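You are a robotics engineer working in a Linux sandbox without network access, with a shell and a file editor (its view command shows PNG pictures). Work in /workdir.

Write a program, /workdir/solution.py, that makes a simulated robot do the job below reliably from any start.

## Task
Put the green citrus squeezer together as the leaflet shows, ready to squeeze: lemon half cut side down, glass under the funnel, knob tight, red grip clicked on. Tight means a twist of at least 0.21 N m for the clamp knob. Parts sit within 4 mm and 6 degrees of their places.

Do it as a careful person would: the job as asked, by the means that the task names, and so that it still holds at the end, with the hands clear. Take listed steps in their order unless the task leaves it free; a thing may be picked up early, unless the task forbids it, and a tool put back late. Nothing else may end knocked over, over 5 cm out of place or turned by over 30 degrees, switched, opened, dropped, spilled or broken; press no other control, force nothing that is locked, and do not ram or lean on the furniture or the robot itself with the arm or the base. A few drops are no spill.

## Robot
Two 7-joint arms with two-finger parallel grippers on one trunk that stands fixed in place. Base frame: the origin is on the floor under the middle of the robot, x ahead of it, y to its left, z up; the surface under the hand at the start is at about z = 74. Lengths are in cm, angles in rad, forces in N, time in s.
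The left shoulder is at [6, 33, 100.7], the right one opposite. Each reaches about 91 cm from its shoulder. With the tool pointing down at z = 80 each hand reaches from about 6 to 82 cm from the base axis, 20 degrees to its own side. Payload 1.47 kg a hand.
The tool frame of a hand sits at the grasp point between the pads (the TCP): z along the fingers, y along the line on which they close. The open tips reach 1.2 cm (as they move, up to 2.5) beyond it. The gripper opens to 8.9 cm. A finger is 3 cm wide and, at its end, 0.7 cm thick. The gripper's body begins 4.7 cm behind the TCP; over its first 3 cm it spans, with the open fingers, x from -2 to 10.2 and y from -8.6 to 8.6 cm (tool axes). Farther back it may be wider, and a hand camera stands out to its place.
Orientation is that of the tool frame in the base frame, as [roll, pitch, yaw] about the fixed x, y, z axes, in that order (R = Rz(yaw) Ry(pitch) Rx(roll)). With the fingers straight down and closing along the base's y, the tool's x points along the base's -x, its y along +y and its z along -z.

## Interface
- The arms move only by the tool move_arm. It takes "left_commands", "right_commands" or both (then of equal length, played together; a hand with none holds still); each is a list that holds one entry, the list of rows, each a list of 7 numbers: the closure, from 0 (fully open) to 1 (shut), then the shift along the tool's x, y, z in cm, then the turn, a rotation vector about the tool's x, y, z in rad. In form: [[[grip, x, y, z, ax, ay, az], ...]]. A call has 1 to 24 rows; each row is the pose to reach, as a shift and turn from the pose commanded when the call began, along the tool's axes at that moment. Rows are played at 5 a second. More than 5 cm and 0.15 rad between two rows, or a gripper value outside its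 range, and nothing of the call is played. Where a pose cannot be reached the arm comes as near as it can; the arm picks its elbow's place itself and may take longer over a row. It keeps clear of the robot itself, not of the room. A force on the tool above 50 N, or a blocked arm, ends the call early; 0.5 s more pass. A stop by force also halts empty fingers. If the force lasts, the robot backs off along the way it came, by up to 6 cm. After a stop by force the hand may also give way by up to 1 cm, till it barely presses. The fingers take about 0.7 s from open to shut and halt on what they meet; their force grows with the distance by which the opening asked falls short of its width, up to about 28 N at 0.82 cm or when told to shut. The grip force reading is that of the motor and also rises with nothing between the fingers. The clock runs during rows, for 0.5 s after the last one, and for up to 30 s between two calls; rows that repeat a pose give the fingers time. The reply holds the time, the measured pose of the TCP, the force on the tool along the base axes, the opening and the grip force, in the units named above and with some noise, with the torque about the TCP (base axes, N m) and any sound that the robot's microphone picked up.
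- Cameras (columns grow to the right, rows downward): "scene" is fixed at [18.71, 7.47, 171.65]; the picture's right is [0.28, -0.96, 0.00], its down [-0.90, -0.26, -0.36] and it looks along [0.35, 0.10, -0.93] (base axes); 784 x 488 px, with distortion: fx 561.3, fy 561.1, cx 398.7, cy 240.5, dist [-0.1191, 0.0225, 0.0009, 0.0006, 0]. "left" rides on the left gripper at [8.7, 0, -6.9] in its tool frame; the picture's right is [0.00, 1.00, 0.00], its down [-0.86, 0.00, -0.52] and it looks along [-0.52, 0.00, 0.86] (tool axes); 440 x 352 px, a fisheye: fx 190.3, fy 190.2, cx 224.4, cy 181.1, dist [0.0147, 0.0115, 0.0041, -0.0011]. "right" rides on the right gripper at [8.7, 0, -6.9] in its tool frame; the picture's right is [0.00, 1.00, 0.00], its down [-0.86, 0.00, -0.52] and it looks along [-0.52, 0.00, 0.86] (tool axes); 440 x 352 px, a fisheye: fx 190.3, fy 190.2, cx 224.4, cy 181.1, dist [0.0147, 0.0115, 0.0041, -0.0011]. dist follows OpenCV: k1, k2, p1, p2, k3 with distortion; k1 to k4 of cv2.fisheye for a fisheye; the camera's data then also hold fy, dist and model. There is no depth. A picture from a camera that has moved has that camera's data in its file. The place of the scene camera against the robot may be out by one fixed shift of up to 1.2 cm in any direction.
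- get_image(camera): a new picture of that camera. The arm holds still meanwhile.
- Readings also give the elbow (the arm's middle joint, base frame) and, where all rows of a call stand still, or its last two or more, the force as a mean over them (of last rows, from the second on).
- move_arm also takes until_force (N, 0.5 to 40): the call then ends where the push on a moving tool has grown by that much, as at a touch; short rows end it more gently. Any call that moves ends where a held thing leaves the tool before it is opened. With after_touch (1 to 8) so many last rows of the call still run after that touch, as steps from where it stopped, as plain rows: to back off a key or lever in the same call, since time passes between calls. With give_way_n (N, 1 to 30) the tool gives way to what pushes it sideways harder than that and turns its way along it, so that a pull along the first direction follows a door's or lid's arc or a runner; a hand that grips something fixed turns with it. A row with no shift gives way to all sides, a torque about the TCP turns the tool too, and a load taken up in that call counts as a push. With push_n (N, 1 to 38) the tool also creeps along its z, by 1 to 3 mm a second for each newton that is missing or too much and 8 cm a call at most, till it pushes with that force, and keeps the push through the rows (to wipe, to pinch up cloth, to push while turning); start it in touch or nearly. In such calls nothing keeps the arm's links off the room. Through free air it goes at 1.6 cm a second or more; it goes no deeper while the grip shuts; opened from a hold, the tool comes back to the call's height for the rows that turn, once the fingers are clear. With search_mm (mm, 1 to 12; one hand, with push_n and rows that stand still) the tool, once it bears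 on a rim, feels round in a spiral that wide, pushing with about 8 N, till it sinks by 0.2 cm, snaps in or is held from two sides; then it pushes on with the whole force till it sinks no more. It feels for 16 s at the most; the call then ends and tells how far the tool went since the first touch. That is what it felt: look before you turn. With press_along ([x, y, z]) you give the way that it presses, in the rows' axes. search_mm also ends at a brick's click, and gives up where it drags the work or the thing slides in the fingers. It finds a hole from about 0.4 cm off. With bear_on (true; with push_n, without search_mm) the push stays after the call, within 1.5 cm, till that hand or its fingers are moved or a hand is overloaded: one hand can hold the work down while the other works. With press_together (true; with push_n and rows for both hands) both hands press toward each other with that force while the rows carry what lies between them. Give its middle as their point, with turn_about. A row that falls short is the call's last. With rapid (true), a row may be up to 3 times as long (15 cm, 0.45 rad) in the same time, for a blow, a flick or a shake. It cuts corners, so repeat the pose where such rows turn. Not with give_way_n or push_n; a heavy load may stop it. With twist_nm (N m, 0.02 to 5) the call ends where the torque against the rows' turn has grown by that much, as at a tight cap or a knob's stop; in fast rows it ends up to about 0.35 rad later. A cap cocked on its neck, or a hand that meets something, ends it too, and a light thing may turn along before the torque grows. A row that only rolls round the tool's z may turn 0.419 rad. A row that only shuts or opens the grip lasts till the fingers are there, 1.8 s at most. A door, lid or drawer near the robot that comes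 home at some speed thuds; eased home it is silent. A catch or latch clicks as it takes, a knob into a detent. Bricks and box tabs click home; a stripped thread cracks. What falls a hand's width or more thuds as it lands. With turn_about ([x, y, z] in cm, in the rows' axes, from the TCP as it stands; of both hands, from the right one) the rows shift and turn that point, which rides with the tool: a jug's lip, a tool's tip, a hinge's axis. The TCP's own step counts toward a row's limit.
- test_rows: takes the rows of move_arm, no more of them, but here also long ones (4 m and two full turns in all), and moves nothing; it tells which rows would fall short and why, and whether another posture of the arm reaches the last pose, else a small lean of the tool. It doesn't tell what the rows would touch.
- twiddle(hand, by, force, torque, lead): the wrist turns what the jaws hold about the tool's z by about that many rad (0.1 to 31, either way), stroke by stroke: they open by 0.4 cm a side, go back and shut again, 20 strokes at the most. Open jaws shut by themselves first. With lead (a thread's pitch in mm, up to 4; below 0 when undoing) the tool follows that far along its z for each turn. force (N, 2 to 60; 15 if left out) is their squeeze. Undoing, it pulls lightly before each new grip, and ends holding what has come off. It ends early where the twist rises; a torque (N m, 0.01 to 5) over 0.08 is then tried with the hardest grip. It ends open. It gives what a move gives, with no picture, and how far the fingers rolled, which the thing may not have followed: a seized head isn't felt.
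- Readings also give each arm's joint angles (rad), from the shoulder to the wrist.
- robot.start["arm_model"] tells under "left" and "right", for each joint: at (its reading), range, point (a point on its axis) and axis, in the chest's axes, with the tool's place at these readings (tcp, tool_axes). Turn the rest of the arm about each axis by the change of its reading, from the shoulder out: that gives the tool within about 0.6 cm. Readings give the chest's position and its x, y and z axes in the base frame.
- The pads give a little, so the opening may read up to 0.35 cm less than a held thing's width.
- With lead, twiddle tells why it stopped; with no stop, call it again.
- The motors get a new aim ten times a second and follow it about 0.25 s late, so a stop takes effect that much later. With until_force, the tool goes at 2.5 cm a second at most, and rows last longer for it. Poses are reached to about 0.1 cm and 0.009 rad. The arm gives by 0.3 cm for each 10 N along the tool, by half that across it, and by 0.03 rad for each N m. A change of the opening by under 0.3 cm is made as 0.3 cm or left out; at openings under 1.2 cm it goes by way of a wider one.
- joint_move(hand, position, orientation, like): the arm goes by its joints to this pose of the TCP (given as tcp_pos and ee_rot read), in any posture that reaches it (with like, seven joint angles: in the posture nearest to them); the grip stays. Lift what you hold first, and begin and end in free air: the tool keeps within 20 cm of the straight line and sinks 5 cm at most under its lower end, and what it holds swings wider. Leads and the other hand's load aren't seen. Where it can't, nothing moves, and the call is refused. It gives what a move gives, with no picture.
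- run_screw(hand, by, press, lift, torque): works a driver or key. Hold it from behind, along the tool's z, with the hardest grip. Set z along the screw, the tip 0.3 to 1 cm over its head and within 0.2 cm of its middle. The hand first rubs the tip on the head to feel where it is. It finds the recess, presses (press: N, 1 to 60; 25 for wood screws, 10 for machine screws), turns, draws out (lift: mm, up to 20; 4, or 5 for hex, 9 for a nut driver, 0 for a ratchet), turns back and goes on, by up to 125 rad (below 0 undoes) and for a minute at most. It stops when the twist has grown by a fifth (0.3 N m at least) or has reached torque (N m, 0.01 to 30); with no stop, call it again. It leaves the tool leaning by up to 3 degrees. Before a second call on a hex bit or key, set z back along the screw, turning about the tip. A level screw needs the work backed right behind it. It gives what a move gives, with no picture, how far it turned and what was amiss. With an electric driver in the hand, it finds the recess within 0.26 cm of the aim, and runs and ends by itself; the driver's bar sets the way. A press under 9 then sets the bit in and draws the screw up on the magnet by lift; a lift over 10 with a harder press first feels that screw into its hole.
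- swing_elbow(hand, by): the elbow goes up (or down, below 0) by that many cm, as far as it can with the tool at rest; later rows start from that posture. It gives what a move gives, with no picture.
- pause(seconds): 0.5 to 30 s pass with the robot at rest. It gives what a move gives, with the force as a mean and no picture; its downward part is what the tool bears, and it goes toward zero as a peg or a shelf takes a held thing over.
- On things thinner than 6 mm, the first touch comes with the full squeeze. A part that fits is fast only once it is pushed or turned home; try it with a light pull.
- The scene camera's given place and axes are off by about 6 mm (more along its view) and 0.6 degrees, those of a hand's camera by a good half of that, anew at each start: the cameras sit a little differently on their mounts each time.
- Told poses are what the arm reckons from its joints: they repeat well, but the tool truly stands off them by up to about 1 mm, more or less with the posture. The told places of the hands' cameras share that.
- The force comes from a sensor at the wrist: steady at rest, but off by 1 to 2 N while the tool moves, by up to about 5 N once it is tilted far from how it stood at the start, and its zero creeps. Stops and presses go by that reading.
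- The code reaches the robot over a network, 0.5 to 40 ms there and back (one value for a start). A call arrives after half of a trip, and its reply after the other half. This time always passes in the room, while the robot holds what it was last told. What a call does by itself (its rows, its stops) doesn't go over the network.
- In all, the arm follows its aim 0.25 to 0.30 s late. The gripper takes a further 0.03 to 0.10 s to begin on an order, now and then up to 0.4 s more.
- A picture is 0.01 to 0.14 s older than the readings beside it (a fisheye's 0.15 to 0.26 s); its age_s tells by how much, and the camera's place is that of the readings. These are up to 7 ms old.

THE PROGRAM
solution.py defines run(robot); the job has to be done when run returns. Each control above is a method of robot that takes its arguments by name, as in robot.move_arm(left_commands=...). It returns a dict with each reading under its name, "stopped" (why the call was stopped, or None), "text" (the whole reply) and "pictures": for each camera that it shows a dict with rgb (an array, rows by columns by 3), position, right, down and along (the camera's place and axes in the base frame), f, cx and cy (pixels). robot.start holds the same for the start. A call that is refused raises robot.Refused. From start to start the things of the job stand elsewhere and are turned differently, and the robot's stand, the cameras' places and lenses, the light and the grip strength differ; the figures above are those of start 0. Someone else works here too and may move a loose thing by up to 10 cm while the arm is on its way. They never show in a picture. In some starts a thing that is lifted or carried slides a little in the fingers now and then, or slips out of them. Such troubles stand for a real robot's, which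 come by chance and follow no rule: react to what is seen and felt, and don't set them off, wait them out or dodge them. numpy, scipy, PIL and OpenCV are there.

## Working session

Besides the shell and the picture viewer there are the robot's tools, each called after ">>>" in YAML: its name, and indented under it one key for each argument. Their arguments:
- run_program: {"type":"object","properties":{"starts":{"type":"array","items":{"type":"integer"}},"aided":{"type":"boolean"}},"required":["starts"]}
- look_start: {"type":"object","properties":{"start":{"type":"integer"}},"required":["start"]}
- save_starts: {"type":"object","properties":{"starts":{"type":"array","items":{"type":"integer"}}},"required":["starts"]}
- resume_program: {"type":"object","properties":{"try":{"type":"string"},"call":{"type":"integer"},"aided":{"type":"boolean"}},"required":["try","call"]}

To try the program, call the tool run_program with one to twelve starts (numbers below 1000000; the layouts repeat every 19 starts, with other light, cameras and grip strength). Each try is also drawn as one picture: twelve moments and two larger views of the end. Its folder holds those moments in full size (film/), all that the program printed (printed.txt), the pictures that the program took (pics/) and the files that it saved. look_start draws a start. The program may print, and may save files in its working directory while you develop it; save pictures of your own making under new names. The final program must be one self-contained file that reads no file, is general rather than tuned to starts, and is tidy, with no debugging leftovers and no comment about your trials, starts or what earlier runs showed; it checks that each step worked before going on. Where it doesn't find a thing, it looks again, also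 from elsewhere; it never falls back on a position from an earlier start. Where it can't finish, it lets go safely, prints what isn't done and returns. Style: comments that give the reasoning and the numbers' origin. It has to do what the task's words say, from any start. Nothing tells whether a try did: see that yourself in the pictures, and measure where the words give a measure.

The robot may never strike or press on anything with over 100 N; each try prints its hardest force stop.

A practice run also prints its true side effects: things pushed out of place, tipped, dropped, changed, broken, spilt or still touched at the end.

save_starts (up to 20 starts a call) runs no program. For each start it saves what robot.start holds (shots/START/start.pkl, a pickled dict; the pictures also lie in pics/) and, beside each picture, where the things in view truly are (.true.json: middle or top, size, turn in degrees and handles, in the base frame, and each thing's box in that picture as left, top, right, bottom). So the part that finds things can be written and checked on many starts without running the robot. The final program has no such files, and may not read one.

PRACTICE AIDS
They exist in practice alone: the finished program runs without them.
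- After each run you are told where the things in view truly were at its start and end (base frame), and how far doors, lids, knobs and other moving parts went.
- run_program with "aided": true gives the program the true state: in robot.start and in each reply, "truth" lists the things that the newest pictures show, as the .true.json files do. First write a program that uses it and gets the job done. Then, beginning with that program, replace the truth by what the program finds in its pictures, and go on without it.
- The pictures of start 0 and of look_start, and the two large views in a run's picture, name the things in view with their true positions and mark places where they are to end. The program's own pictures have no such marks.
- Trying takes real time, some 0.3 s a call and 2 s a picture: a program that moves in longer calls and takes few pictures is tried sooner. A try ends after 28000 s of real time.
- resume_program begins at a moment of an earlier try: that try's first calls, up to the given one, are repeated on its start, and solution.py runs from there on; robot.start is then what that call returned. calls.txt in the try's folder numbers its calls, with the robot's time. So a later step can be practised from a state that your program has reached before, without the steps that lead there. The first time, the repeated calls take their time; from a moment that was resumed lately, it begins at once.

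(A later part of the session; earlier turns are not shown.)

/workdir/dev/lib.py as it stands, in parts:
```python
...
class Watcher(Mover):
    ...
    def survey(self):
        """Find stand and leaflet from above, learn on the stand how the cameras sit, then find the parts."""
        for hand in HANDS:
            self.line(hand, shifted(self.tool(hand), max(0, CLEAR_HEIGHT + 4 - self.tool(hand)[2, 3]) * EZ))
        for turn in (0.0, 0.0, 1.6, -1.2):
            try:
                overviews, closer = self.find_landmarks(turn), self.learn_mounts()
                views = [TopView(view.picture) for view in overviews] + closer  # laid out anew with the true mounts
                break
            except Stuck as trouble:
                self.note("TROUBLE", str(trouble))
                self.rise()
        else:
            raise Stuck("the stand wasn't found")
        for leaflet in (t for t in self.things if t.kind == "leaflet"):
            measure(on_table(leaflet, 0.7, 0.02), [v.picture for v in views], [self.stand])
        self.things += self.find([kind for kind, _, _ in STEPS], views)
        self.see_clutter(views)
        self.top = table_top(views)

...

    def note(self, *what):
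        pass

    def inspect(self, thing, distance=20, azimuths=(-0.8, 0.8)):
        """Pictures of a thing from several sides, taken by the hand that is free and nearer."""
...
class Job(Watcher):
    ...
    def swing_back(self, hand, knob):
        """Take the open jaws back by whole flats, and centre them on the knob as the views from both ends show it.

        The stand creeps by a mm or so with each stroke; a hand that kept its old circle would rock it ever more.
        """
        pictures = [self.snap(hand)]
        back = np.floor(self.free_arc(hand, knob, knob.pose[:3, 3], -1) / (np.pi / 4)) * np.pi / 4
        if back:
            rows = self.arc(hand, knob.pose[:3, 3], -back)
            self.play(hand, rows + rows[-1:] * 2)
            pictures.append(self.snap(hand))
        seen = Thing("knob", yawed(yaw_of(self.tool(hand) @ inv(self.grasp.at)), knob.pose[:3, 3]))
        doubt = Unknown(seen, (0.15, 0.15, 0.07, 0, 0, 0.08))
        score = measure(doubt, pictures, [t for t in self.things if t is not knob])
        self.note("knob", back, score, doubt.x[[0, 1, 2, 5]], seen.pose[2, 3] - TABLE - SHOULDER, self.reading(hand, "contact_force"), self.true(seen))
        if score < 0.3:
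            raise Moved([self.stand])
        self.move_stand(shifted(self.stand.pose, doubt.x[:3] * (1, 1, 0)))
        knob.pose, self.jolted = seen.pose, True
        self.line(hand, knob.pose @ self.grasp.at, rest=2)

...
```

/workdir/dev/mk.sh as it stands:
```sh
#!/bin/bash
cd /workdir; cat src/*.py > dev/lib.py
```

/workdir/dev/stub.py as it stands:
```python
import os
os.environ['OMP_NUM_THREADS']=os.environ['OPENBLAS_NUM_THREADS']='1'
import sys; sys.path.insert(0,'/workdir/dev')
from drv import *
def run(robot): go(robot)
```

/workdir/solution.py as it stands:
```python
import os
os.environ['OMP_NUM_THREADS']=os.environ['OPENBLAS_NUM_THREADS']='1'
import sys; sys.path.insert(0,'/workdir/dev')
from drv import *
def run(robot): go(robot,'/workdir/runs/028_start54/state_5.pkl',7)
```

```bash
cd /workdir && cat src/10_geom.py src/20_shape.py src/30_parts.py
```

```text
from functools import cached_property, lru_cache
from itertools import islice, product, repeat

import cv2
import numpy as np
from scipy import ndimage
from scipy.optimize import linear_sum_assignment
from scipy.spatial import cKDTree
from scipy.spatial.transform import Rotation

TABLE = 74.0  # height of the work top, from the task's description
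HANDS = ("left", "right")
EX, EY, EZ = np.eye(3)


def other(hand):
    return HANDS[hand == "left"]


def side(hand):
    return 1 if hand == "left" else -1


# ---------------------------------------------------------------- geometry
# A pose is a 4 x 4 matrix; lengths are in cm and angles in rad throughout.

def unit(v):
    v = np.asarray(v, float)
    return v / (np.linalg.norm(v, axis=-1, keepdims=True) + 1e-12)


def pose(at=(0, 0, 0), turn=(0, 0, 0)):
    """Pose from a place and a rotation vector or matrix."""
    T = np.eye(4)
    turn = np.array(turn, float)
    T[:3, :3] = turn if turn.ndim == 2 else cv2.Rodrigues(turn)[0]
    T[:3, 3] = at
    return T


def yawed(angle, at=(0, 0, 0)):
    return pose(at, EZ * angle)


def inv(T):
    return pose(-T[:3, :3].T @ T[:3, 3], T[:3, :3].T)


def apply(T, points):
    return np.asarray(points, float) @ T[:3, :3].T + T[:3, 3]


def shifted(T, by):
    """The pose moved along the axes of the frame that it is given in."""
    return pose(T[:3, 3] + by, T[:3, :3])


def rotvec(R):
    return Rotation.from_matrix(R).as_rotvec()


def yaw_of(T):
    return np.arctan2(T[1, 0], T[0, 0])


def heading(angle):
    return np.array([np.cos(angle), np.sin(angle), 0.0])


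def wrap(angle, period=2 * np.pi):
    return (angle + period / 2) % period - period / 2


def angle_between(a, b):
    return np.arccos(np.clip(unit(a) @ unit(b), -1, 1))


def swing(a, b):
    """Rotation vector of the shortest turn that takes direction a to b."""
    return unit(np.cross(a, b)) * angle_between(a, b)


def turned_about(T, point, turn):
    return pose(point, turn) @ pose(-np.asarray(point, float)) @ T


# ---------------------------------------------------------------- shapes
# A shape is a set of outlines that show as edges in a picture, convex solids
# that tell which of them are hidden from a given eye, and points on its skin
# that the arm has to keep clear of.

EDGE_STEP = 0.22  # about four pixels in a close-up
SKIN_STEP = 0.45  # finer than a fingertip is thick


def frustum_planes(r0, z0, r1, z1, sides=24):
    a = np.arange(sides) * 2 * np.pi / sides
    slope = (r1 - r0) / (z1 - z0)
    side = np.c_[np.cos(a), np.sin(a), np.full(sides, -slope), np.full(sides, r0 - slope * z0)]
    return side / np.hypot(1, slope)


def prism_planes(outline):
    p = np.asarray(outline, float)
    d = unit(np.roll(p, -1, 0) - p)
    n = np.c_[d[:, 1], -d[:, 0]]
    return np.c_[n, np.zeros(len(p)), (n * p).sum(1)]


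def capped(planes, z0, z1):
    return np.vstack([planes, [0, 0, -1, -z0], [0, 0, 1, z1]])


def rectangle(x0, x1, y0, y1):
    return [(x0, y0), (x1, y0), (x1, y1), (x0, y1)]


def square(half):
    return rectangle(-half, half, -half, half)


def polygon(radius, corners, phase=0.0):
    return [tuple(radius * heading(phase + k * 2 * np.pi / corners)[:2]) for k in range(corners)]


def ray_span(planes, points, rays, shrink):
    """Where each ray (0 at its point, 1 at the eye) enters and leaves a convex solid."""
    room = planes[:, 3] - shrink - points @ planes[:, :3].T
    rate = rays @ planes[:, :3].T
    rate = np.where(np.abs(rate) < 1e-9, 1e-9, rate)
    t = room / rate
    return np.where(rate < 0, t, -9).max(1), np.where(rate > 0, t, 9).min(1)


class Shape:
    def __init__(self, step=EDGE_STEP, skin_step=SKIN_STEP):
        self.step, self.skin_step = step, skin_step
        self.points, self.tangents, self.weights = np.zeros((0, 3)), np.zeros((0, 3)), np.zeros(0)
        self.smooth, self.solids, self.skin = [], [], np.zeros((0, 3))
        self.frame = np.eye(4)

    def at(self, frame):
        """What is added from here on is given in this frame."""
        self.frame = frame
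        return self

    def _edge(self, points, tangents, weight):
        self.points = np.vstack([self.points, apply(self.frame, points)])
        self.tangents = np.vstack([self.tangents, unit(tangents) @ self.frame[:3, :3].T])
        self.weights = np.r_[self.weights, np.full(len(points), weight)]
        return self

    def circle(self, r, z, weight=1.0):
        n = max(12, int(2 * np.pi * r / self.step))
        c, s = np.cos(np.arange(n) * 2 * np.pi / n), np.sin(np.arange(n) * 2 * np.pi / n)
        return self._edge(np.c_[r * c, r * s, np.full(n, z)], np.c_[-s, c, np.zeros(n)], weight)

    def line(self, a, b, weight=1.0, trim=0.0):
        a, b = np.array(a, float), np.array(b, float)
        a, b = a + trim * unit(b - a), b - trim * unit(b - a)
        n = max(1, int(np.linalg.norm(b - a) / self.step))
        return self._edge(a + (b - a) * (np.arange(n)[:, None] + 0.5) / n, np.tile(b - a, (n, 1)), weight)

    def loop(self, outline, z, weight=1.0, trim=0.0):
        for a, b in zip(outline, list(outline[1:]) + [outline[0]]):
            self.line((*a, z), (*b, z), weight, trim)
        return self

    def solid(self, planes, bore=None):
        def placed(p):
            n = p[:, :3] @ self.frame[:3, :3].T
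            return np.c_[n, p[:, 3] + n @ self.frame[:3, 3]]
        self.solids.append((placed(planes), None if bore is None else placed(bore)))
        return self

    def _spaced(self, a, b):
        return np.linspace(a, b, 2 + int(np.linalg.norm(np.subtract(b, a)) / self.skin_step))

    def lathe(self, profile, bore=None, weight=1.0, opaque=True):
        """A convex body of revolution from (radius, z) pairs, rising; it shows its silhouette."""
        rows, planes, rings = [], [], [(profile[-1][0] / 2, profile[-1][1])] if bore is None else []
        for (r0, z0), (r1, z1) in zip(profile, profile[1:]):
            length = np.hypot(r1 - r0, z1 - z0)
            n = max(1, int(length / self.step))
            for f in (np.arange(n) + 0.5) / n:
                rows.append((r0 + f * (r1 - r0), z0 + f * (z1 - z0), (z1 - z0) / length, (r0 - r1) / length))
            planes.append(frustum_planes(r0, z0, r1, z1, 24 if max(r0, r1) > 1.3 else 12))
            rings.extend(self._spaced((r0, z0), (r1, z1)))
        for r, z in rings:
            a = self._spaced(0, 2 * np.pi * r)[1:] / r
            self.skin = np.vstack([self.skin, apply(self.frame, np.c_[r * np.cos(a), r * np.sin(a), 0 * a + z])])
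        if weight:
            self.smooth.append((self.frame, np.array(rows), weight))
        return self.solid(capped(np.vstack(planes), profile[0][1], profile[-1][1]), bore) if opaque else self

    def block(self, outline, z0, z1, bore=None, weight=1.0, trim=0.3, inset=0.0):
        """A prism; its upright edges are drawn in by inset where they are rounded."""
        corners = np.array(outline, float)
        if weight:
            self.loop(outline, z1, weight, trim).loop(outline, z0, weight / 2, trim)
            for p in corners - inset * np.sign(corners - corners.mean(0)):
                self.line((*p, z0), (*p, z1), weight / 2, trim)
        sides = prism_planes(outline)
        wall = np.vstack([self._spaced(a, b)[1:] for a, b in zip(corners, np.roll(corners, -1, 0))])
        (x0, y0), (x1, y1) = corners.min(0), corners.max(0)
        top = np.array([(x, y, z1) for x in self._spaced(x0, x1) for y in self._spaced(y0, y1)])
        skin = [top[(top @ sides[:, :3].T < sides[:, 3]).all(1)]]
        skin += [np.c_[wall, np.full(len(wall), z)] for z in self._spaced(z0, z1)]
        self.skin = np.vstack([self.skin, apply(self.frame, np.vstack(skin))])
        return self.solid(capped(sides, z0, z1), bore)

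    def covered_by(self, parts):
        """A copy whose edges are also hidden by other shapes, given with their poses in this one's frame."""
        copy = Shape(self.step)
        copy.points, copy.tangents, copy.weights, copy.smooth = self.points, self.tangents, self.weights, self.smooth
        for shape, at in [(self, np.eye(4))] + parts:
            copy.at(at).skin = np.vstack([copy.skin, apply(at, shape.skin)])
            for planes, bore in shape.solids:
                copy.solid(planes, bore)
        return copy

    @cached_property
    def ball(self):
        """Middle and radius of a ball that holds the shape."""
        points = np.vstack([self.skin, self.points])
        middle = (points.min(0) + points.max(0)) / 2
        return middle, np.linalg.norm(points - middle, axis=1).max()

    @cached_property
    def beads(self):
        """A few skin points, about 1.2 cm apart, that stand for the shape while it is carried."""
        return self.skin[np.unique(np.round(self.skin / 1.2), axis=0, return_index=True)[1]]

    def hides(self, points, eye, shrink=0.04):
        """Which points the solids hide; a shrink below 0 makes the solids fatter."""
        middle, radius = self.ball
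        rays = eye - points
        t = np.clip(((middle - points) * rays).sum(1) / (rays * rays).sum(1), 0, 1)
        near = np.flatnonzero(np.linalg.norm(points + t[:, None] * rays - middle, axis=1) < radius + 0.5)
        hidden = np.zeros(len(points), bool)
        for planes, bore in self.solids if len(near) else ():
            t0, t1 = ray_span(planes, points[near], rays[near], shrink)
            t0, t1 = np.maximum(t0, 0), np.minimum(t1, 1)
            hit = t0 < t1
            if bore is not None:
                b0, b1 = ray_span(bore, points[near], rays[near], -shrink)
                hit &= ~((b0 <= t0) & (b1 >= t1))
            hidden[near[hit]] = True
        return hidden

    def outline(self, eye):
        """Points, tangents and weights of the edges that an eye (in the shape's frame) sees."""
        P, T, W = [self.points], [self.tangents], [self.weights]
        for frame, rows, weight in self.smooth:
            e = apply(inv(frame), eye)
            r, z, nr, nz = rows.T
            cos = (r * nr + (z - e[2]) * nz) / (np.hypot(e[0], e[1]) * nr + 1e-9)
            ok = np.abs(cos) < 0.995
            for side in (-1, 1):
                a = np.arctan2(e[1], e[0]) + side * np.arccos(np.clip(cos, -1, 1))
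                p = np.c_[r * np.cos(a), r * np.sin(a), z]
                t = unit(np.cross(np.c_[nr * np.cos(a), nr * np.sin(a), nz], p - e))
                P.append(apply(frame, p))
                T.append(t @ frame[:3, :3].T)
                W.append(weight * ok)
        P, T, W = np.vstack(P), np.vstack(T), np.concatenate(W)
        keep = (W > 0) & ~self.hides(P, eye)
        return P[keep], T[keep], W[keep]


# ---------------------------------------------------------------- the kit
# Sizes were measured on the parts with the hand cameras. Each part's frame has
# its origin at the bottom of its mating axis and z the way it points when
# fitted. The stand's frame is at the foot of the column, x toward the dish.

CUP_AXIS = 6.25  # from the column to the axis that dish, glass, funnel and lemon share
SHOULDER = 22.2  # where the square column ends and the threaded stud begins
STUD_TOP = 23.8
SOCKET = pose((3.86, 3.0, 7.31), EY * np.radians(-20))  # mouth of the lever socket, in the head's frame
ROD_STUB, ROD_COLLAR, ROD_LENGTH = 3.15, 4.95, 11.8  # ends of the short stub, the hex collar and the shaft
GRIP_LENGTH = 5.8
ROD_DEPTH = 2.1  # how far the rod goes into its socket
GRIP_DEPTH = 2.55  # how far the red grip goes over the rod


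def base_shape():
    side = [(-2.9, 3.82), (-2.23, 4.99), (-1.21, 5.6), (8.91, 6.32), (10.52, 5.74), (11.64, 4.73), (12.37, 3.28)]
    plate = [(x, -y) for x, y in side] + side[::-1]
    s = Shape(0.3).block(plate, 0.3, 1.33, weight=0).loop(plate, 1.33).loop(plate, 0.3)
    return s.circle(2.07, 1.41, 0.5).circle(1.46, 4.72, 0.5).lathe([(2.05, 1.35), (1.42, 4.75)])


def stand_shape():
    s = base_shape()
    s.block(square(0.74), 4.7, SHOULDER - 0.2, weight=0).loop(square(0.76), SHOULDER - 0.18, trim=0.1)
    for corner in square(0.72):
        s.line((*corner, 5.5), (*corner, SHOULDER - 0.3))
    s.lathe([(0.38, SHOULDER), (0.38, STUD_TOP - 0.06)]).circle(0.37, STUD_TOP - 0.06)
    return s.at(pose((CUP_AXIS, 0, 0))).circle(3.14, 1.41, 0.5)


def dish_shape():
    s = Shape().circle(2.96, 1.3).circle(2.66, 0.28).circle(2.7, 0, 0.3)
    return s.lathe([(2.7, 0), (2.96, 1.3)], capped(frustum_planes(2.64, 0.25, 2.9, 1.3), 0.25, 2), 0.5)


def glass_shape():
    """Its rim's two edges and its thick foot show; its sides hardly do."""
    s = Shape().circle(2.64, 5.65, 0.5).circle(2.31, 5.65, 0.5).circle(1.85, 1.04).circle(2.13, 0.1)
    return s.lathe([(2.1, 0), (2.15, 0.5)], weight=0).lathe([(2.15, 0.5), (2.64, 5.62)], weight=0.15, opaque=False)


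def sleeve_shape():
    s = Shape().circle(1.43, 4.74).circle(1.4, 0.05).circle(1.13, 4.85, 0.3)
    return s.lathe([(1.4, 0), (1.42, 4.76)])


def bracket_shape():
    s = Shape().block(square(1.35), 0, 1.8, prism_planes(square(0.88)), inset=0.06).loop(square(0.88), 1.8, 1.5, 0.15)
    s.block(rectangle(1.35, 2.5, -1, 1), 0, 1.8, weight=0)
    s.at(pose((CUP_AXIS, 0, 0))).circle(3.86, 1.82).circle(3.86, 0, 0.5).circle(3.32, 1.75).circle(3.29, 0, 0.5)
    return s.lathe([(3.86, 0), (3.86, 1.82)], frustum_planes(3.29, 0, 3.34, 1.82))


def funnel_shape():
    s = Shape().circle(3.49, 4.36).circle(2.9, 2.49).circle(1.1, 0.89)
    s.lathe([(1.25, 0), (1.25, 0.8)], frustum_planes(1.2, 0, 1.2, 1), 0)
    s.lathe([(1.25, 0.8), (3.02, 2.2)], frustum_planes(1.1, 0.85, 2.92, 2.35), 0)
    return s.lathe([(3.02, 2.2), (3.5, 4.38)], frustum_planes(2.95, 2.2, 3.2, 4.38), 0.3)


def strainer_shape():
    s = Shape().circle(3.06, 1.58).circle(2.9, 1.68).circle(2.9, 0.27).circle(3.07, 0.04, 0.3)
    return s.lathe([(3.04, 0), (3.08, 1.6)], capped(frustum_planes(2.92, 0.26, 2.9, 1.68), 0.26, 2), 0.5)


def lemon_shape():
    dome = [(2.46 * np.cos(a) ** 0.91, 2.98 * np.sin(a) ** 0.71) for a in np.linspace(0, 1.5, 24)]
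    return Shape(0.1).circle(2.44, 0).lathe(dome)


def head_shape():
    s = Shape().block(square(1.35), 0, 6.0, prism_planes(square(0.87)), inset=0.06).loop(square(0.87), 6.0, 2, 0.15)
    s.block(rectangle(1.35, 3.74, -0.62, 0.62), 2.7, 5.68)
    s.block(rectangle(3.74, 7.6, -1.24, 1.24), 2.4, 5.9, inset=0.08)
    s.at(pose((6.2, 0, 0))).circle(0.595, 8.1).lathe([(0.595, 5.9), (0.595, 8.1)])
    s.circle(2.98, 0).lathe([(2.98, 0), (2.7, 0.8), (2.0, 1.6), (1.0, 2.1)], weight=0)
    s.at(pose((5.01, 0, 4.08), EX * -np.pi / 2)).circle(1.17, 4.06).lathe([(1.17, 1.3), (1.17, 4.06)])
    s.at(SOCKET).circle(0.9, 0).circle(0.52, -0.08, 2)
    return s.lathe([(0.9, -2.2), (0.9, 0)], frustum_planes(0.55, -2, 0.55, 0))


def knob_shape():
    return Shape(0.15).block(polygon(1.6, 8, np.pi / 8), 0.06, 1.9, trim=0.1)


def rod_shape():
    s = Shape().circle(0.49, 0, 2).lathe([(0.49, 0), (0.49, ROD_STUB)])
    s.block(polygon(0.86, 6, np.pi / 6), ROD_STUB, ROD_COLLAR, trim=0.05)
    return s.lathe([(0.49, ROD_COLLAR), (0.49, ROD_LENGTH - 0.05)]).circle(0.49, ROD_LENGTH - 0.05, 2)


def grip_shape():
    s = Shape().circle(1.19, 0.03, 2).circle(1.12, GRIP_LENGTH - 0.03, 2)
    return s.lathe([(1.2, 0), (1.2, GRIP_LENGTH)])


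def leaflet_shape():
    """A board on its lower front edge, leaning back along x."""
    s = Shape(0.8, 1.0).at(pose(turn=EY * np.radians(22)))
    corners = [(0, -21, 0), (0, 21, 0), (0, 21, 28.5), (0, -21, 28.5)]
    for a, b in zip(corners, corners[1:] + corners[:1]):
        s.line(a, b)
    s.block(rectangle(0, 0.4, -21, 21), 0, 28.5, weight=0)
    s.skin = s.skin * (1, 1.04, 1.02) - 0.8 * EX  # it is light and less well measured than the parts
    return s


SHAPES = dict(leaflet=leaflet_shape(), stand=stand_shape(), dish=dish_shape(), glass=glass_shape(), sleeve=sleeve_shape(),
              bracket=bracket_shape(), funnel=funnel_shape(), strainer=strainer_shape(), lemon=lemon_shape(),
              head=head_shape(), knob=knob_shape(), rod=rod_shape(), grip=grip_shape())

# The leaflet's steps 2 to 13: each part, what it is lined up with, and its place in that one's frame.
# The heights are the sums of the parts below.
STEPS = [("dish", "stand", pose((CUP_AXIS, 0, 1.4))), ("glass", "stand", pose((CUP_AXIS, 0, 1.65))),
         ("sleeve", "stand", pose((0, 0, 4.8))), ("bracket", "stand", pose((0, 0, 9.6))),
         ("funnel", "stand", pose((CUP_AXIS, 0, 8.0))), ("strainer", "funnel", pose((0, 0, 3.65))),
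         ("lemon", "stand", pose((CUP_AXIS, 0, 11.95))), ("sleeve", "stand", pose((0, 0, 11.4))),
         ("head", "stand", pose((0, 0, 16.2))), ("knob", "stand", pose((0, 0, SHOULDER))),
         ("rod", "head", SOCKET @ pose((0, 0, -ROD_DEPTH))), ("grip", "rod", pose((0, 0, ROD_LENGTH - GRIP_DEPTH)))]

# How a part lies on the table, before its own shift and turn. The rod rests on
# a flat of its collar and on its long end, so its stub points 2 degrees up.
LYING = dict(rod=pose((0, 0, 0.75), EY * np.radians(92)) @ pose((0, 0, -4.0)),
             grip=pose((0, 0, 1.2), EY * np.pi / 2) @ pose((0, 0, -GRIP_LENGTH / 2)))


def tipped(foot, shoulder):
    """How a round part lies that has fallen over onto two of its edges, each given as (radius, z)."""
    at = pose(turn=EY * np.arctan2(shoulder[1] - foot[1], shoulder[0] - foot[0]))
    return shifted(at, -apply(at, (foot[0], 0, foot[1]))[2] * EZ)


# The tall and the top-heavy parts may fall over when they slip from the fingers.
FALLEN = dict(sleeve=[tipped((1.42, 0), (1.42, 4.76))], glass=[tipped((2.13, 0.1), (2.64, 5.62))],
              funnel=[tipped((1.27, 0), (3.0, 2.28)), tipped((3.02, 2.2), (3.5, 4.38))])

# What shows against the table: each part's colour, and its silhouette where that isn't its whole shape.
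PAINT = dict(stand="green", glass="clear", sleeve="black", knob="black", lemon="yellow", grip="red")
SILHOUETTES = dict(SHAPES, stand=base_shape(), glass=Shape().lathe([(2.1, 0), (2.64, 5.62)]))
ROUND_KINDS = ("dish", "glass", "sleeve", "funnel", "strainer", "lemon")


def resting(kind, x, y, yaw):
    return yawed(yaw, (x, y, TABLE)) @ LYING.get(kind, np.eye(4))


def spins(kind, at):
    """Whether a turn about the upright leaves the part as it is."""
    return kind in ROUND_KINDS and at[2, 2] > 0.9


class Thing:
    """A shape somewhere: its pose is in the base frame, or in the tool frame of the hand that carries it."""

    def __init__(self, kind, at, carrier=None, shape=None):
        self.kind, self.pose, self.carrier = kind, at, carrier
        self.shape = shape or SHAPES[kind]

    @property
    def middle(self):
        return apply(self.pose, self.shape.ball[0])


# ---------------------------------------------------------------- the gripper
# Sizes from the task's description and from a look with the other hand's camera.

FULL_GAP = 8.88
FINGER_HALF_WIDTH = 1.55
CAMERA_MOUNT = pose((8.65, 0, -6.94), unit([[0, 1, 0], [-0.856, 0, -0.517], [-0.517, 0, 0.856]]).T)


def tip_reach(gap):
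    """How far the tips stand beyond the TCP: they swing on 5.5 cm links, 1.2 cm when open, 2.5 cm at most."""
    return np.sqrt(5.5 ** 2 - (gap / 2 - 0.9) ** 2) - 3.0


def pointing(azimuth, tilt):
    """Tool axes with the fingers down, leaning by tilt toward the azimuth; at tilt > 0 the camera is on the low side."""
    return (yawed(azimuth) @ pose(turn=np.diag([-1.0, 1, -1])) @ pose(turn=EY * -tilt))[:3, :3]


@lru_cache(None)
def hand_balls(gap):
    """Rows of x, y, z and radius in the tool frame: exact at the fingers, 3 mm too large elsewhere."""
    g, tip, balls = gap / 2, tip_reach(gap), []
    for s in (-1, 1):
        balls += [(x, s * (g + 0.33), tip - z, 0.33) for x in (-1.25, -0.4, 0.4, 1.25) for z in (0.3, 1.0)]
        balls += [(x, s * (g + 0.7), tip - z, 0.7) for x in (-0.9, 0, 0.9) for z in (2.1, 3.2)]
        balls += [(x, s * (g + 1.0), tip - 4.7, 1.2) for x in (-0.6, 0.6)]
        balls += [(0, s * (3.3 + 0.4 * gap), tip - 6, 1.3), (0, s * (5 + 0.33 * gap), tip - 7.6, 1.3)]
        balls += [(0, s * 2.8, -7.3, 2.8), (0, s * 2.1, -10, 3.5), (0, s * 1.1, -13, 4.1)]
    balls += [(x, y, -6, 1.4) for x in (-1.2, 1.2) for y in (-4, -2, 0, 2, 4)]
    balls += [(0, 0, z, 4.3) for z in (-17, -21, -26)]
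    balls += [(-4.4, y, z, 1.85) for y in (-1.6, 0, 1.6) for z in (-9.2, -11.1)]  # the box opposite the camera
    balls += [(9.2, 0, -8.3, 2.4), (6.8, 0, -10.3, 1.1), (5, 0, -11.6, 1.1)]  # the camera and its stalk
    return np.array(balls)


@lru_cache(None)
def hand_shape(gap):
    """The hand as it hides things, and the fingers' outline against the table as its own camera sees it."""
    g, tip, w, s = gap / 2, tip_reach(gap), FINGER_HALF_WIDTH, Shape(0.15, 2.0)
    for k in (-1, 1):
        s.line((w - 0.11, k * (g + 0.25), tip - 0.1), (w - 0.11, k * (g + 0.55), tip - 0.1), 3)
        s.line((w, k * (g + 0.69), tip - 0.3), (w, k * (g + 0.69), tip - 1.3))
        if gap > 3:
            s.line((1.15, k * g, tip - 0.2), (-1.15, k * g, tip - 0.2))
            s.line((-1.45, k * g, tip - 0.6), (-1.45, k * g, tip - 2.6))
        s.block(rectangle(-w, w, *sorted((k * g, k * (g + 0.66)))), tip - 4, tip, weight=0)
        s.block(rectangle(-1.1, 1.1, *sorted((k * g, k * (g + 1.4)))), tip - 4, tip - 1.4, weight=0)
        s.block(rectangle(-1.6, 1.6, *sorted((k * g, k * (g + 2.0)))), tip - 7, tip - 3.8, weight=0)
        s.block(rectangle(-1.2, 1.2, *sorted((k * 2.0, k * (6 + 0.3 * gap)))), -9, tip - 5, weight=0)
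    s.block(rectangle(-2.6, 2.6, -5.2, 5.2), -15, -4.7, weight=0)
    return s
```

```bash
cd /workdir && cat > dev/build.py <<'EOF'
"""src -> self-contained solution (notes stripped)"""
import re,glob,sys,ast
s=''.join(open(f).read() for f in sorted(glob.glob('/workdir/src/*.py')))
s=s.replace("    def note(self, *what):\n        pass\n\n","")
out=[l for l in s.split('\n') if not l.strip().startswith('self.note(')]
s='\n'.join(out)
ast.parse(s)
assert 'note(' not in s and 'self.true' not in s
open(sys.argv[1] if len(sys.argv)>1 else '/workdir/solution.py','w').write(s)
print(len(out),'lines', max(map(len,out)))
EOF
python3 dev/build.py && python3 -c "
import solution"
```

```text
2402 lines 134
```

>>> run_program:
  starts: [57]

```text
start 57: the program ran to its end; ended at 1242 s after 582 calls; force stops 0; side effects: none; picture: runs/032_start57/film.png
truly, at the start (base frame, cm): squeezer stand middle [57.6, 10.0, 85.8], turned -87.0 degrees; drip dish middle [40.8, 22.4, 74.7], turned 119.0 degrees; juice glass middle [38.8, 44.5, 76.8], turned 64.0 degrees; spacer sleeve middle [66.4, 32.8, 76.4], turned 38.0 degrees; spacer sleeve middle [49.8, 21.1, 76.4], turned -106.0 degrees; funnel bracket middle [52.4, 47.2, 74.9], turned 87.0 degrees; juice funnel middle [57.9, 34.1, 76.2], turned -44.0 degrees; round strainer middle [36.4, -17.1, 74.8], turned 117.0 degrees; small lemon half middle [45.3, -11.2, 75.7], turned 104.0 degrees; squeezer head middle [53.2, -2.5, 78.1], turned -95.0 degrees; lever rod middle [60.6, -15.5, 74.7], turned 69.0 degrees; clamp knob middle [40.6, 2.9, 75.0], turned 63.0 degrees; lever grip middle [66.3, -5.0, 75.2], turned 137.0 degrees; crank knob middle [41.2, 60.5, 75.6], turned -90.0 degrees; crown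 nut middle [50.2, 60.5, 74.8], turned -90.0 degrees
truly, at the end (base frame, cm): squeezer stand middle [57.6, 10.0, 85.8], turned -88.0 degrees; drip dish middle [56.2, 9.8, 76.1], turned 179.0 degrees; juice glass middle [56.2, 9.8, 78.5], turned 36.0 degrees; spacer sleeve middle [62.3, 10.2, 87.8], turned -36.0 degrees; funnel bracket middle [57.9, 10.0, 84.5], turned -88.0 degrees; juice funnel middle [56.2, 9.9, 84.4], turned 138.0 degrees; round strainer middle [56.2, 9.8, 86.7], turned -61.0 degrees; small lemon half middle [56.0, 10.0, 87.8], turned -96.0 degrees; squeezer head middle [58.5, 9.4, 94.3], turned -88.0 degrees; lever rod middle [60.0, 7.0, 101.0], turned 93.0 degrees; clamp knob middle [62.3, 10.2, 97.2], turned 59.0 degrees; lever grip middle [62.3, 7.1, 106.8], turned -87.0 degrees; crank knob middle [41.2, 60.5, 75.6], turned -90.0 degrees; crown nut middle [50.2, 60.5, 74.8], turned -90.0 degrees; mill paddle middle [40.2, 71.0, 78.7], turned -90.0 degrees; cup deck middle [55.7, -60.8, 75.7], turned -90.0 degrees
The squeezer is ready.
```

View /workdir/runs/032_start57/film.png

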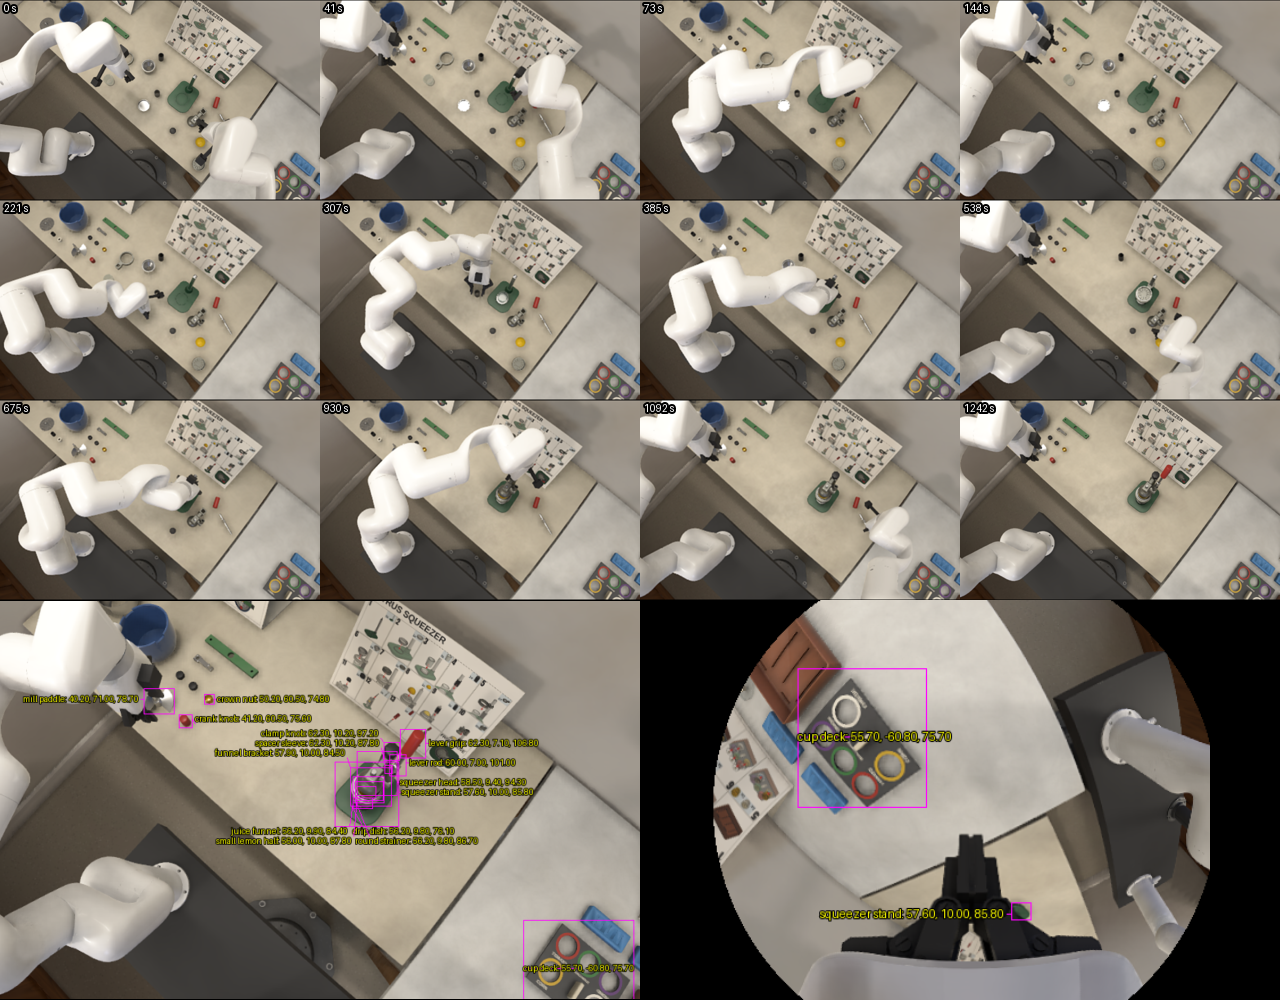

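```bash
cd /workdir && cp solution.py dev/safe1.py && ls runs/032_start57 && cat src/55_grasps.py
```

```text
calls.txt
film
film.png
pics
printed.txt
solution.py


# ---------------------------------------------------------------- grasps

class Grasp:
    """A tool pose in a part's frame, the part's width there, the jaws' spare opening, and how little it is liked."""

    def __init__(self, at, width, spare, cost):
        self.at, self.width, self.cost = at, width, cost
        self.opening = min(FULL_GAP, width + spare)


def pinches(width, low, tilts, spare=1.8, azimuths=(0,), centre=(0, 0), cost=0.0, best=0):
    """Grasps across an upright part, leaning by each of tilts (degrees), with the lowest finger corner at height low."""
    found = []
    for azimuth, degrees in product(azimuths, tilts):
        tilt = np.radians(degrees)
        R = pointing(azimuth, tilt)
        # A leaning finger is set forward, so that its low corner comes near the part's axis.
        tip = np.r_[centre, low + FINGER_HALF_WIDTH * abs(np.sin(tilt))] + heading(azimuth) * 0.8 * np.sin(tilt)
        found.append(Grasp(pose(tip - R[:, 2] * tip_reach(width), R), width, spare, cost + abs(degrees - best) / 30))
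    return found


def lying_pinches(kind, width, along, low, tilts, spare):
    """Grasps across a part that lies on the table, at a distance along its own axis."""
    centre = apply(LYING[kind], (0, 0, along))[:2]
    found = pinches(width, low, tilts, spare, (0, np.pi), centre)
    for grasp in found:
        grasp.at = inv(LYING[kind]) @ grasp.at
    return found


TILTS = (-60, -48, -36, -30, -24, -18, -12, 0, 8, 16, 24, 28, 32, 36, 40, 50)
EVEN_TILTS = (-54, -45, *range(-36, 37, 6))
BOTH = (0, np.pi)
ROD_HOLD = 7.6  # on the long end; a rod that lies the other way round has its collar there
# Parts that go down the column are held so far from the side that the palm passes it:
# at 38 degrees with the camera on the low side, at 58 with the camera on the high side.
# A sleeve that has fallen over is taken less deep, so that the fingers stay off the table.
# The lemon is taken low, where it is steep; high only to get it out of the strainer again.
# The widths are those that the jaws read.
GRASPS = dict(
    dish=pinches(5.94, 0.35, TILTS, 2.2),
    glass=pinches(5.12, 3.7, TILTS, 2.2),
    sleeve=pinches(2.87, 1.9, (38, 42, 48, 24, 0, -24), best=38) + pinches(2.87, 1.9, (-58, -64), best=-58, cost=0.5)
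    + pinches(2.87, 1.9, (42, 52, 64), centre=(-0.45, 0), cost=2) + pinches(2.87, 1.9, (-58, -70), centre=(0.3, 0), cost=2),
    bracket=pinches(2.7, 0.15, (37, 40, 24, 12, 0, -12, -24, -36, -48), azimuths=BOTH, best=37)
    + pinches(2.7, 0.15, (-58,), azimuths=BOTH, best=-58, cost=0.5),
    funnel=pinches(7.02, 3.6, TILTS, 1.8),
    strainer=pinches(6.23, 0.75, TILTS, 2.0),
    lemon=pinches(4.52, 0.5, TILTS, 2.5) + pinches(3.85, 1.55, (0, 12, 24), 2.0, cost=5),
    head=pinches(2.7, 3.0, EVEN_TILTS, 1.4, BOTH),
    knob=pinches(3.1, 0.45, (0, 12, 24, 36), 2.0) + pinches(3.1, 0.45, (-12, -24, -36, -48), 2.0, cost=2),
    rod=lying_pinches("rod", 1.0, ROD_HOLD, 0.12, EVEN_TILTS, 2.2),
    grip=lying_pinches("grip", 2.37, 3.4, 0.3, EVEN_TILTS, 2.0))


def rod_skew(angle):
    """The turn of the lying rod about the upright through the place where it is held."""
    lying = LYING["rod"]
    return inv(lying) @ turned_about(lying, apply(lying, (0, 0, ROD_HOLD)), EZ * angle)


ROUND = [yawed(k * np.pi / 12) for k in range(24)]


def pick_turns(kind, at):
    """The turns that leave a part as it was where it lies, each with the wider opening that it needs."""
    if kind == "rod":  # too far off to be taken square, it is taken askew and swings into line as the jaws shut
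        return [(rod_skew(a), 4 * abs(a)) for a in (0, -0.4, 0.4, -0.75, 0.75)]
    turns = ROUND[::3] if kind == "knob" else ROUND[:1]
    if kind in ROUND_KINDS:  # once it has fallen over, the jaws have to shut level
        turns = ROUND if at[2, 2] > 0.9 else ROUND[::12]
    if kind == "sleeve" and not spins(kind, at):
        turns = turns + [pose((0, 0, 4.76), np.pi * EY) @ turn for turn in turns]
    return [(turn, 0) for turn in turns]


SEAT_TURNS = dict(bracket=ROUND[:1], head=ROUND[:1])

# How far above its seat a part is when it begins to mate, and when the fingers can take it no farther:
# they don't fit into the strainer beside the lemon, and the knob stops on the first thread.
LEAD_IN = dict(dish=0.3, glass=1.3, funnel=3.4, strainer=0.8, lemon=1.5, knob=STUD_TOP - SHOULDER,
               rod=ROD_DEPTH, grip=GRIP_DEPTH)
STOP_SHORT = dict(lemon=1.1, strainer=0.1, knob=0.7, grip=0.2)
HOVER = 6.5  # from this far back the open fingers clear the part that they are to take


class Step:
    def __init__(self, part, host, place):
        self.part, self.host, self.place = part, host, place
        self.lead = LEAD_IN.get(part.kind, STUD_TOP - place[2, 3])
        self.short = STOP_SHORT.get(part.kind, 0.0)
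        self.turns = SEAT_TURNS.get(part.kind, ROUND)

    @property
    def seat(self):
        return self.host.pose @ self.place

    def tool_at(self, height, turn, hold):
        """The tool's pose with the part this far above its seat; hold is the tool's pose in the part's frame."""
        return self.seat @ turn @ pose((0, 0, height)) @ hold

    def stops(self, turn, hold):
        """Tool poses with the part in, let go of, half-way in and over its seat."""
        inserted = self.tool_at(self.short, turn, hold)
        return [inserted, backed(inserted, 3)] + [self.tool_at(f * (self.lead + 1.5), turn, hold) for f in (0.5, 1)]


def backed(T, by):
    return T @ pose((0, 0, -by))


def ease(arm, rest, stops, room, gap):
    """Cost of having the tool at each row's poses in turn: 0 with room to spare, inf where it can't be done."""
    stops = np.array(stops)
    cost = np.full(len(stops), np.inf)
    alive = np.flatnonzero(np.linalg.norm(apply_each(stops[:, 0], (0, 0, -15)) - arm.shoulder, axis=1) < 84)
    if not len(alive):
        return cost
    Q, error = arm.solve(stops[alive, 0], rest)
    total = np.zeros(len(alive))
    for k in range(stops.shape[1]):
        if k:
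            Q, error = arm.track(Q, stops[alive, k], 5)
        slack = arm.room(Q)
        keep = (error < 0.08) & (slack > 0.05)
        alive, Q, total, slack = alive[keep], Q[keep], total[keep], slack[keep]
        if not len(alive):
            return cost
        clear = room.clearance(*arm.balls(Q, gap))
        here = 3 * ((1 - np.minimum(slack / 0.6, 1)) ** 2 + (slack < 0.09) + (1 - np.minimum(clear / 1.2, 1)) ** 2)
        total = np.maximum(total, here + 0.04 * ((Q - rest)[:, :6] ** 2).sum(1))
        alive, Q, total = alive[clear > 0.05], Q[clear > 0.05], total[clear > 0.05]
        if not len(alive):
            return cost
    cost[alive] = total
    return cost


def apply_each(poses, point):
    return poses[:, :3, :3] @ np.array(point, float) + poses[:, :3, 3]


def pick_stops(tool):
    return [tool, backed(tool, HOVER), shifted(tool, 4 * EZ)]
```

```bash
cd /workdir && cp dev/stub.py solution.py && dev/mk.sh && cat > dev/ev.py <<'EOF'
"""summary of a dev run: troubles, seated values, knob"""
import sys,glob,re
for d in sorted(glob.glob(f'/workdir/runs/{sys.argv[1]}_*')):
    L=open(d+'/notes.txt').read().split('\n')
    op=[l for l in L if '   opened' in l]; pr=[l for l in L if ' press ' in l]
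    tw=[float(l.split('twist')[1].split()[1]) for l in L if '   twist' in l]
    print(d[-8:], 'knob',op[-1].split('opened')[1] if op else None,'max',max(tw) if tw else None,'press',pr[-1].split('press')[1].split()[0] if pr else None,
      'eased',sum(' eased ' in l for l in L),'searched',sum(' searched ' in l for l in L))
    for l in L:
        if 'TROUBLE' in l or 'SLID' in l: print('   ',l[:150])
EOF
```

```text
(no output)
```

>>> run_program:
  starts: [58,59,60,61,62,63,64,65,66,75]
  aided: true

```text
start 58: the program ran to its end; ended at 1406 s after 693 calls; force stops 0; side effects: none; picture: runs/033_start58/film.png
truly, at the start (base frame, cm): squeezer stand middle [58.6, 4.5, 85.8], turned -97.0 degrees; drip dish middle [44.9, 1.8, 74.7], turned 105.0 degrees; juice glass middle [49.8, 27.3, 76.8], turned -48.0 degrees; spacer sleeve middle [47.7, 38.9, 76.4], turned 107.0 degrees; spacer sleeve middle [74.4, 15.4, 76.4], turned 47.0 degrees; funnel bracket middle [62.2, 37.4, 74.9], turned -151.0 degrees; juice funnel middle [65.2, 21.9, 76.2], turned 64.0 degrees; round strainer middle [78.0, 0.7, 74.8], turned -25.0 degrees; small lemon half middle [47.3, -17.1, 75.7], turned 7.0 degrees; squeezer head middle [58.3, -15.0, 78.1], turned -4.0 degrees; lever rod middle [83.1, -21.3, 74.7], turned 113.0 degrees; clamp knob middle [43.0, -29.4, 75.0], turned -56.0 degrees; lever grip middle [52.1, -26.9, 75.2], turned -85.0 degrees; crank knob middle [51.2, 50.5, 75.6], turned -90.0 degrees; crown nut middle [60.2, 50.5, 74.8], turned -90.0 degrees
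truly, at the end (base frame, cm): squeezer stand middle [58.7, 4.5, 85.8], turned -98.0 degrees; drip dish middle [57.1, 4.7, 76.1], turned 67.0 degrees; juice glass middle [57.2, 4.7, 78.5], turned -102.0 degrees; spacer sleeve middle [63.3, 3.9, 87.8], turned -22.0 degrees; spacer sleeve middle [63.4, 3.9, 81.2], turned 24.0 degrees; funnel bracket middle [59.0, 4.4, 84.4], turned -98.0 degrees; juice funnel middle [57.3, 4.7, 84.2], turned -19.0 degrees; round strainer middle [57.3, 4.7, 86.6], turned -3.0 degrees; small lemon half middle [57.1, 4.7, 87.7], turned 163.0 degrees; squeezer head middle [59.4, 3.8, 94.3], turned -98.0 degrees; lever rod middle [83.1, -21.3, 74.7], turned 113.0 degrees; clamp knob middle [63.3, 3.9, 97.4], turned 98.0 degrees; lever grip middle [52.1, -26.9, 75.2], turned -85.0 degrees; crank knob middle [51.2, 50.5, 75.6], turned -90.0 degrees; mill paddle middle [50.2, 61.0, 78.7], turned -90.0 degrees; crown nut middle [60.2, 50.5, 74.8], turned -90.0 degrees
643 9knob the stand not where expected None []
669 9knob the stand is nowhere to be seen None []
691 9knob the stand is nowhere to be seen None []
STUCK 9knob 691 the stand is nowhere to be seen

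start 59: the program ran to its end; ended at 1712 s after 690 calls; force stops 0; side effects: none; picture: runs/033_start59/film.png
truly, at the start (base frame, cm): squeezer stand middle [48.0, 16.0, 85.8], turned 173.0 degrees; drip dish middle [42.3, 33.7, 74.7], turned 82.0 degrees; juice glass middle [57.2, 32.5, 76.8], turned 146.0 degrees; spacer sleeve middle [56.8, -3.9, 76.4], turned 37.0 degrees; spacer sleeve middle [59.2, 15.4, 76.4], turned -3.0 degrees; funnel bracket middle [55.8, 46.1, 74.9], turned -172.0 degrees; juice funnel middle [67.2, 35.1, 76.2], turned -119.0 degrees; round strainer middle [37.2, -1.5, 74.8], turned -174.0 degrees; small lemon half middle [51.1, -14.3, 75.7], turned 2.0 degrees; squeezer head middle [68.2, 16.9, 78.1], turned -22.0 degrees; lever rod middle [66.5, -8.9, 74.7], turned 123.0 degrees; clamp knob middle [34.3, -11.1, 75.0], turned -89.0 degrees; lever grip middle [61.5, 4.3, 75.2], turned -146.0 degrees
truly, at the end (base frame, cm): squeezer stand middle [48.0, 16.0, 85.8], turned 173.0 degrees; drip dish middle [48.2, 17.4, 76.1], turned -106.0 degrees; juice glass middle [48.2, 17.4, 78.5], turned 152.0 degrees; spacer sleeve middle [47.4, 11.3, 87.8], turned 65.0 degrees; spacer sleeve middle [47.3, 11.3, 81.2], turned -15.0 degrees; funnel bracket middle [47.9, 15.7, 84.5], turned 172.0 degrees; juice funnel middle [48.2, 17.5, 84.4], turned -128.0 degrees; round strainer middle [48.2, 17.6, 86.7], turned 71.0 degrees; small lemon half middle [48.2, 17.4, 88.2], turned -15.0 degrees; squeezer head middle [47.3, 15.3, 94.3], turned 172.0 degrees; lever rod middle [44.7, 14.1, 101.0], turned 136.0 degrees; clamp knob middle [47.3, 11.3, 97.2], turned 38.0 degrees; lever grip middle [44.5, 11.8,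 106.8], turned -42.0 degrees; crank knob middle [41.2, 60.5, 75.6], turned -90.0 degrees; crown nut middle [50.2, 60.5, 74.8], turned -90.0 degrees; mill paddle middle [40.2, 71.0, 78.7], turned -90.0 degrees
235 6lemon the lemon not where expected None []
262 6lemon the lemon not where expected None ['thud']
DONE 1711.8 cpu 176

start 60: the simulator could not run this start; take another

start 61: the simulator could not run this start; take another

start 62: the simulator could not run this start; take another

start 63: the simulator could not run this start; take another

start 64: the program ran to its end; ended at 3188 s after 879 calls; force stops 0; side effects: none; picture: runs/033_start64/film.png
truly, at the start (base frame, cm): squeezer stand middle [65.0, 16.5, 85.8], turned 85.0 degrees; drip dish middle [36.9, 29.6, 74.7], turned 174.0 degrees; juice glass middle [37.5, 48.1, 76.8], turned -103.0 degrees; spacer sleeve middle [44.9, 11.3, 76.4], turned 56.0 degrees; spacer sleeve middle [67.1, 28.6, 76.4], turned 8.0 degrees; funnel bracket middle [61.7, 46.0, 74.9], turned 125.0 degrees; juice funnel middle [46.8, 28.6, 76.2], turned 89.0 degrees; round strainer middle [46.3, 3.1, 74.8], turned -107.0 degrees; small lemon half middle [69.1, 0.3, 75.7], turned -122.0 degrees; squeezer head middle [36.6, -20.4, 78.1], turned 24.0 degrees; lever rod middle [56.2, -8.1, 74.7], turned 71.0 degrees; clamp knob middle [39.0, -8.3, 75.0], turned 64.0 degrees; lever grip middle [45.7, -6.7, 75.2], turned -60.0 degrees
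truly, at the end (base frame, cm): squeezer stand middle [65.0, 16.5, 85.8], turned 85.0 degrees; drip dish middle [66.5, 16.3, 76.1], turned 123.0 degrees; juice glass middle [66.5, 16.4, 78.5], turned -4.0 degrees; spacer sleeve middle [60.3, 17.0, 87.9], turned 96.0 degrees; spacer sleeve middle [60.3, 17.0, 81.2], turned 3.0 degrees; funnel bracket middle [64.6, 16.5, 84.4], turned 85.0 degrees; juice funnel middle [66.4, 16.4, 84.2], turned 174.0 degrees; round strainer middle [66.5, 16.5, 86.6], turned -52.0 degrees; small lemon half middle [66.6, 16.3, 87.7], turned 39.0 degrees; squeezer head middle [36.6, -20.4, 78.1], turned 24.0 degrees; lever rod middle [56.2, -8.1, 74.7], turned 71.0 degrees; clamp knob middle [39.0, -8.3, 75.0], turned 64.0 degrees; lever grip middle [45.7, -6.7, 75.2], turned -60.0 degrees; crank knob middle [41.2, 60.5, 75.6], turned -90.0 degrees; crown nut middle [50.2, 60.5, 74.8], turned -90.0 degrees; mill paddle middle [40.2, 71.0, 78.7], turned -90.0 degrees
372 8head the head is nowhere to be seen None []
445 8head the head is nowhere to be seen None []
511 8head the head is nowhere to be seen None []
570 8head the head is nowhere to be seen None []
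647 8head the head is nowhere to be seen None []
725 8head the head is nowhere to be seen None []
801 8head the head is nowhere to be seen None []
878 8head the head is nowhere to be seen None []
STUCK 8head 878 the head is nowhere to be seen

start 65: the simulator could not run this start; take another

start 66: the simulator could not run this start; take another

start 75: the simulator could not run this start; take another
```

```bash
cd /workdir && ls -d runs/033* && df -h /workdir | tail -1 && du -sh runs && free -m | head -2; ls runs/033_start60 2>/dev/null; python3 dev/ev.py 033 2>&1 | cut -c1-150 | head -30
```

```text
runs/033_start58
runs/033_start59
runs/033_start60
runs/033_start61
runs/033_start62
runs/033_start63
runs/033_start64
runs/033_start65
runs/033_start66
runs/033_start75
/dev/vda        252G  4.7G   77G   6% /
3.1G	runs
               total        used        free      shared  buff/cache   available
Mem:            3984         315        3702          13         180        3668
notes.txt
pics
pics.pkl
printed.txt
solution.py
start.pkl
_start58 knob  25.91 0.00 max 0.07 press None eased 11 searched 0
     643 p153   1245 TROUBLE the stand not where expected None []
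     669 p163   1322 TROUBLE the stand is nowhere to be seen None []
     691 p171   1395 TROUBLE the stand is nowhere to be seen None []
_start59 knob  38.54 0.41 max 0.42 press 23.89 eased 8 searched 5
     235 p62     594 TROUBLE the lemon not where expected None []
     262 p67     664 TROUBLE the lemon not where expected None ['thud']
_start60 knob None max None press None eased 0 searched 0
_start61 knob None max None press None eased 0 searched 0
_start62 knob None max None press None eased 0 searched 0
_start63 knob None max None press None eased 0 searched 0
_start64 knob None max None press None eased 7 searched 0
     372 p102   1062 TROUBLE the head is nowhere to be seen None []
     445 p126   1342 TROUBLE the head is nowhere to be seen None []
     511 p149   1610 TROUBLE the head is nowhere to be seen None []
     570 p169   1852 TROUBLE the head is nowhere to be seen None []
     647 p195   2170 TROUBLE the head is nowhere to be seen None []
     725 p221   2479 TROUBLE the head is nowhere to be seen None []
     801 p247   2801 TROUBLE the head is nowhere to be seen None []
     878 p273   3157 TROUBLE the head is nowhere to be seen None []
_start65 knob None max None press None eased 0 searched 0
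_start66 knob None max None press None eased 0 searched 0
_start75 knob None max None press None eased 0 searched 0
```

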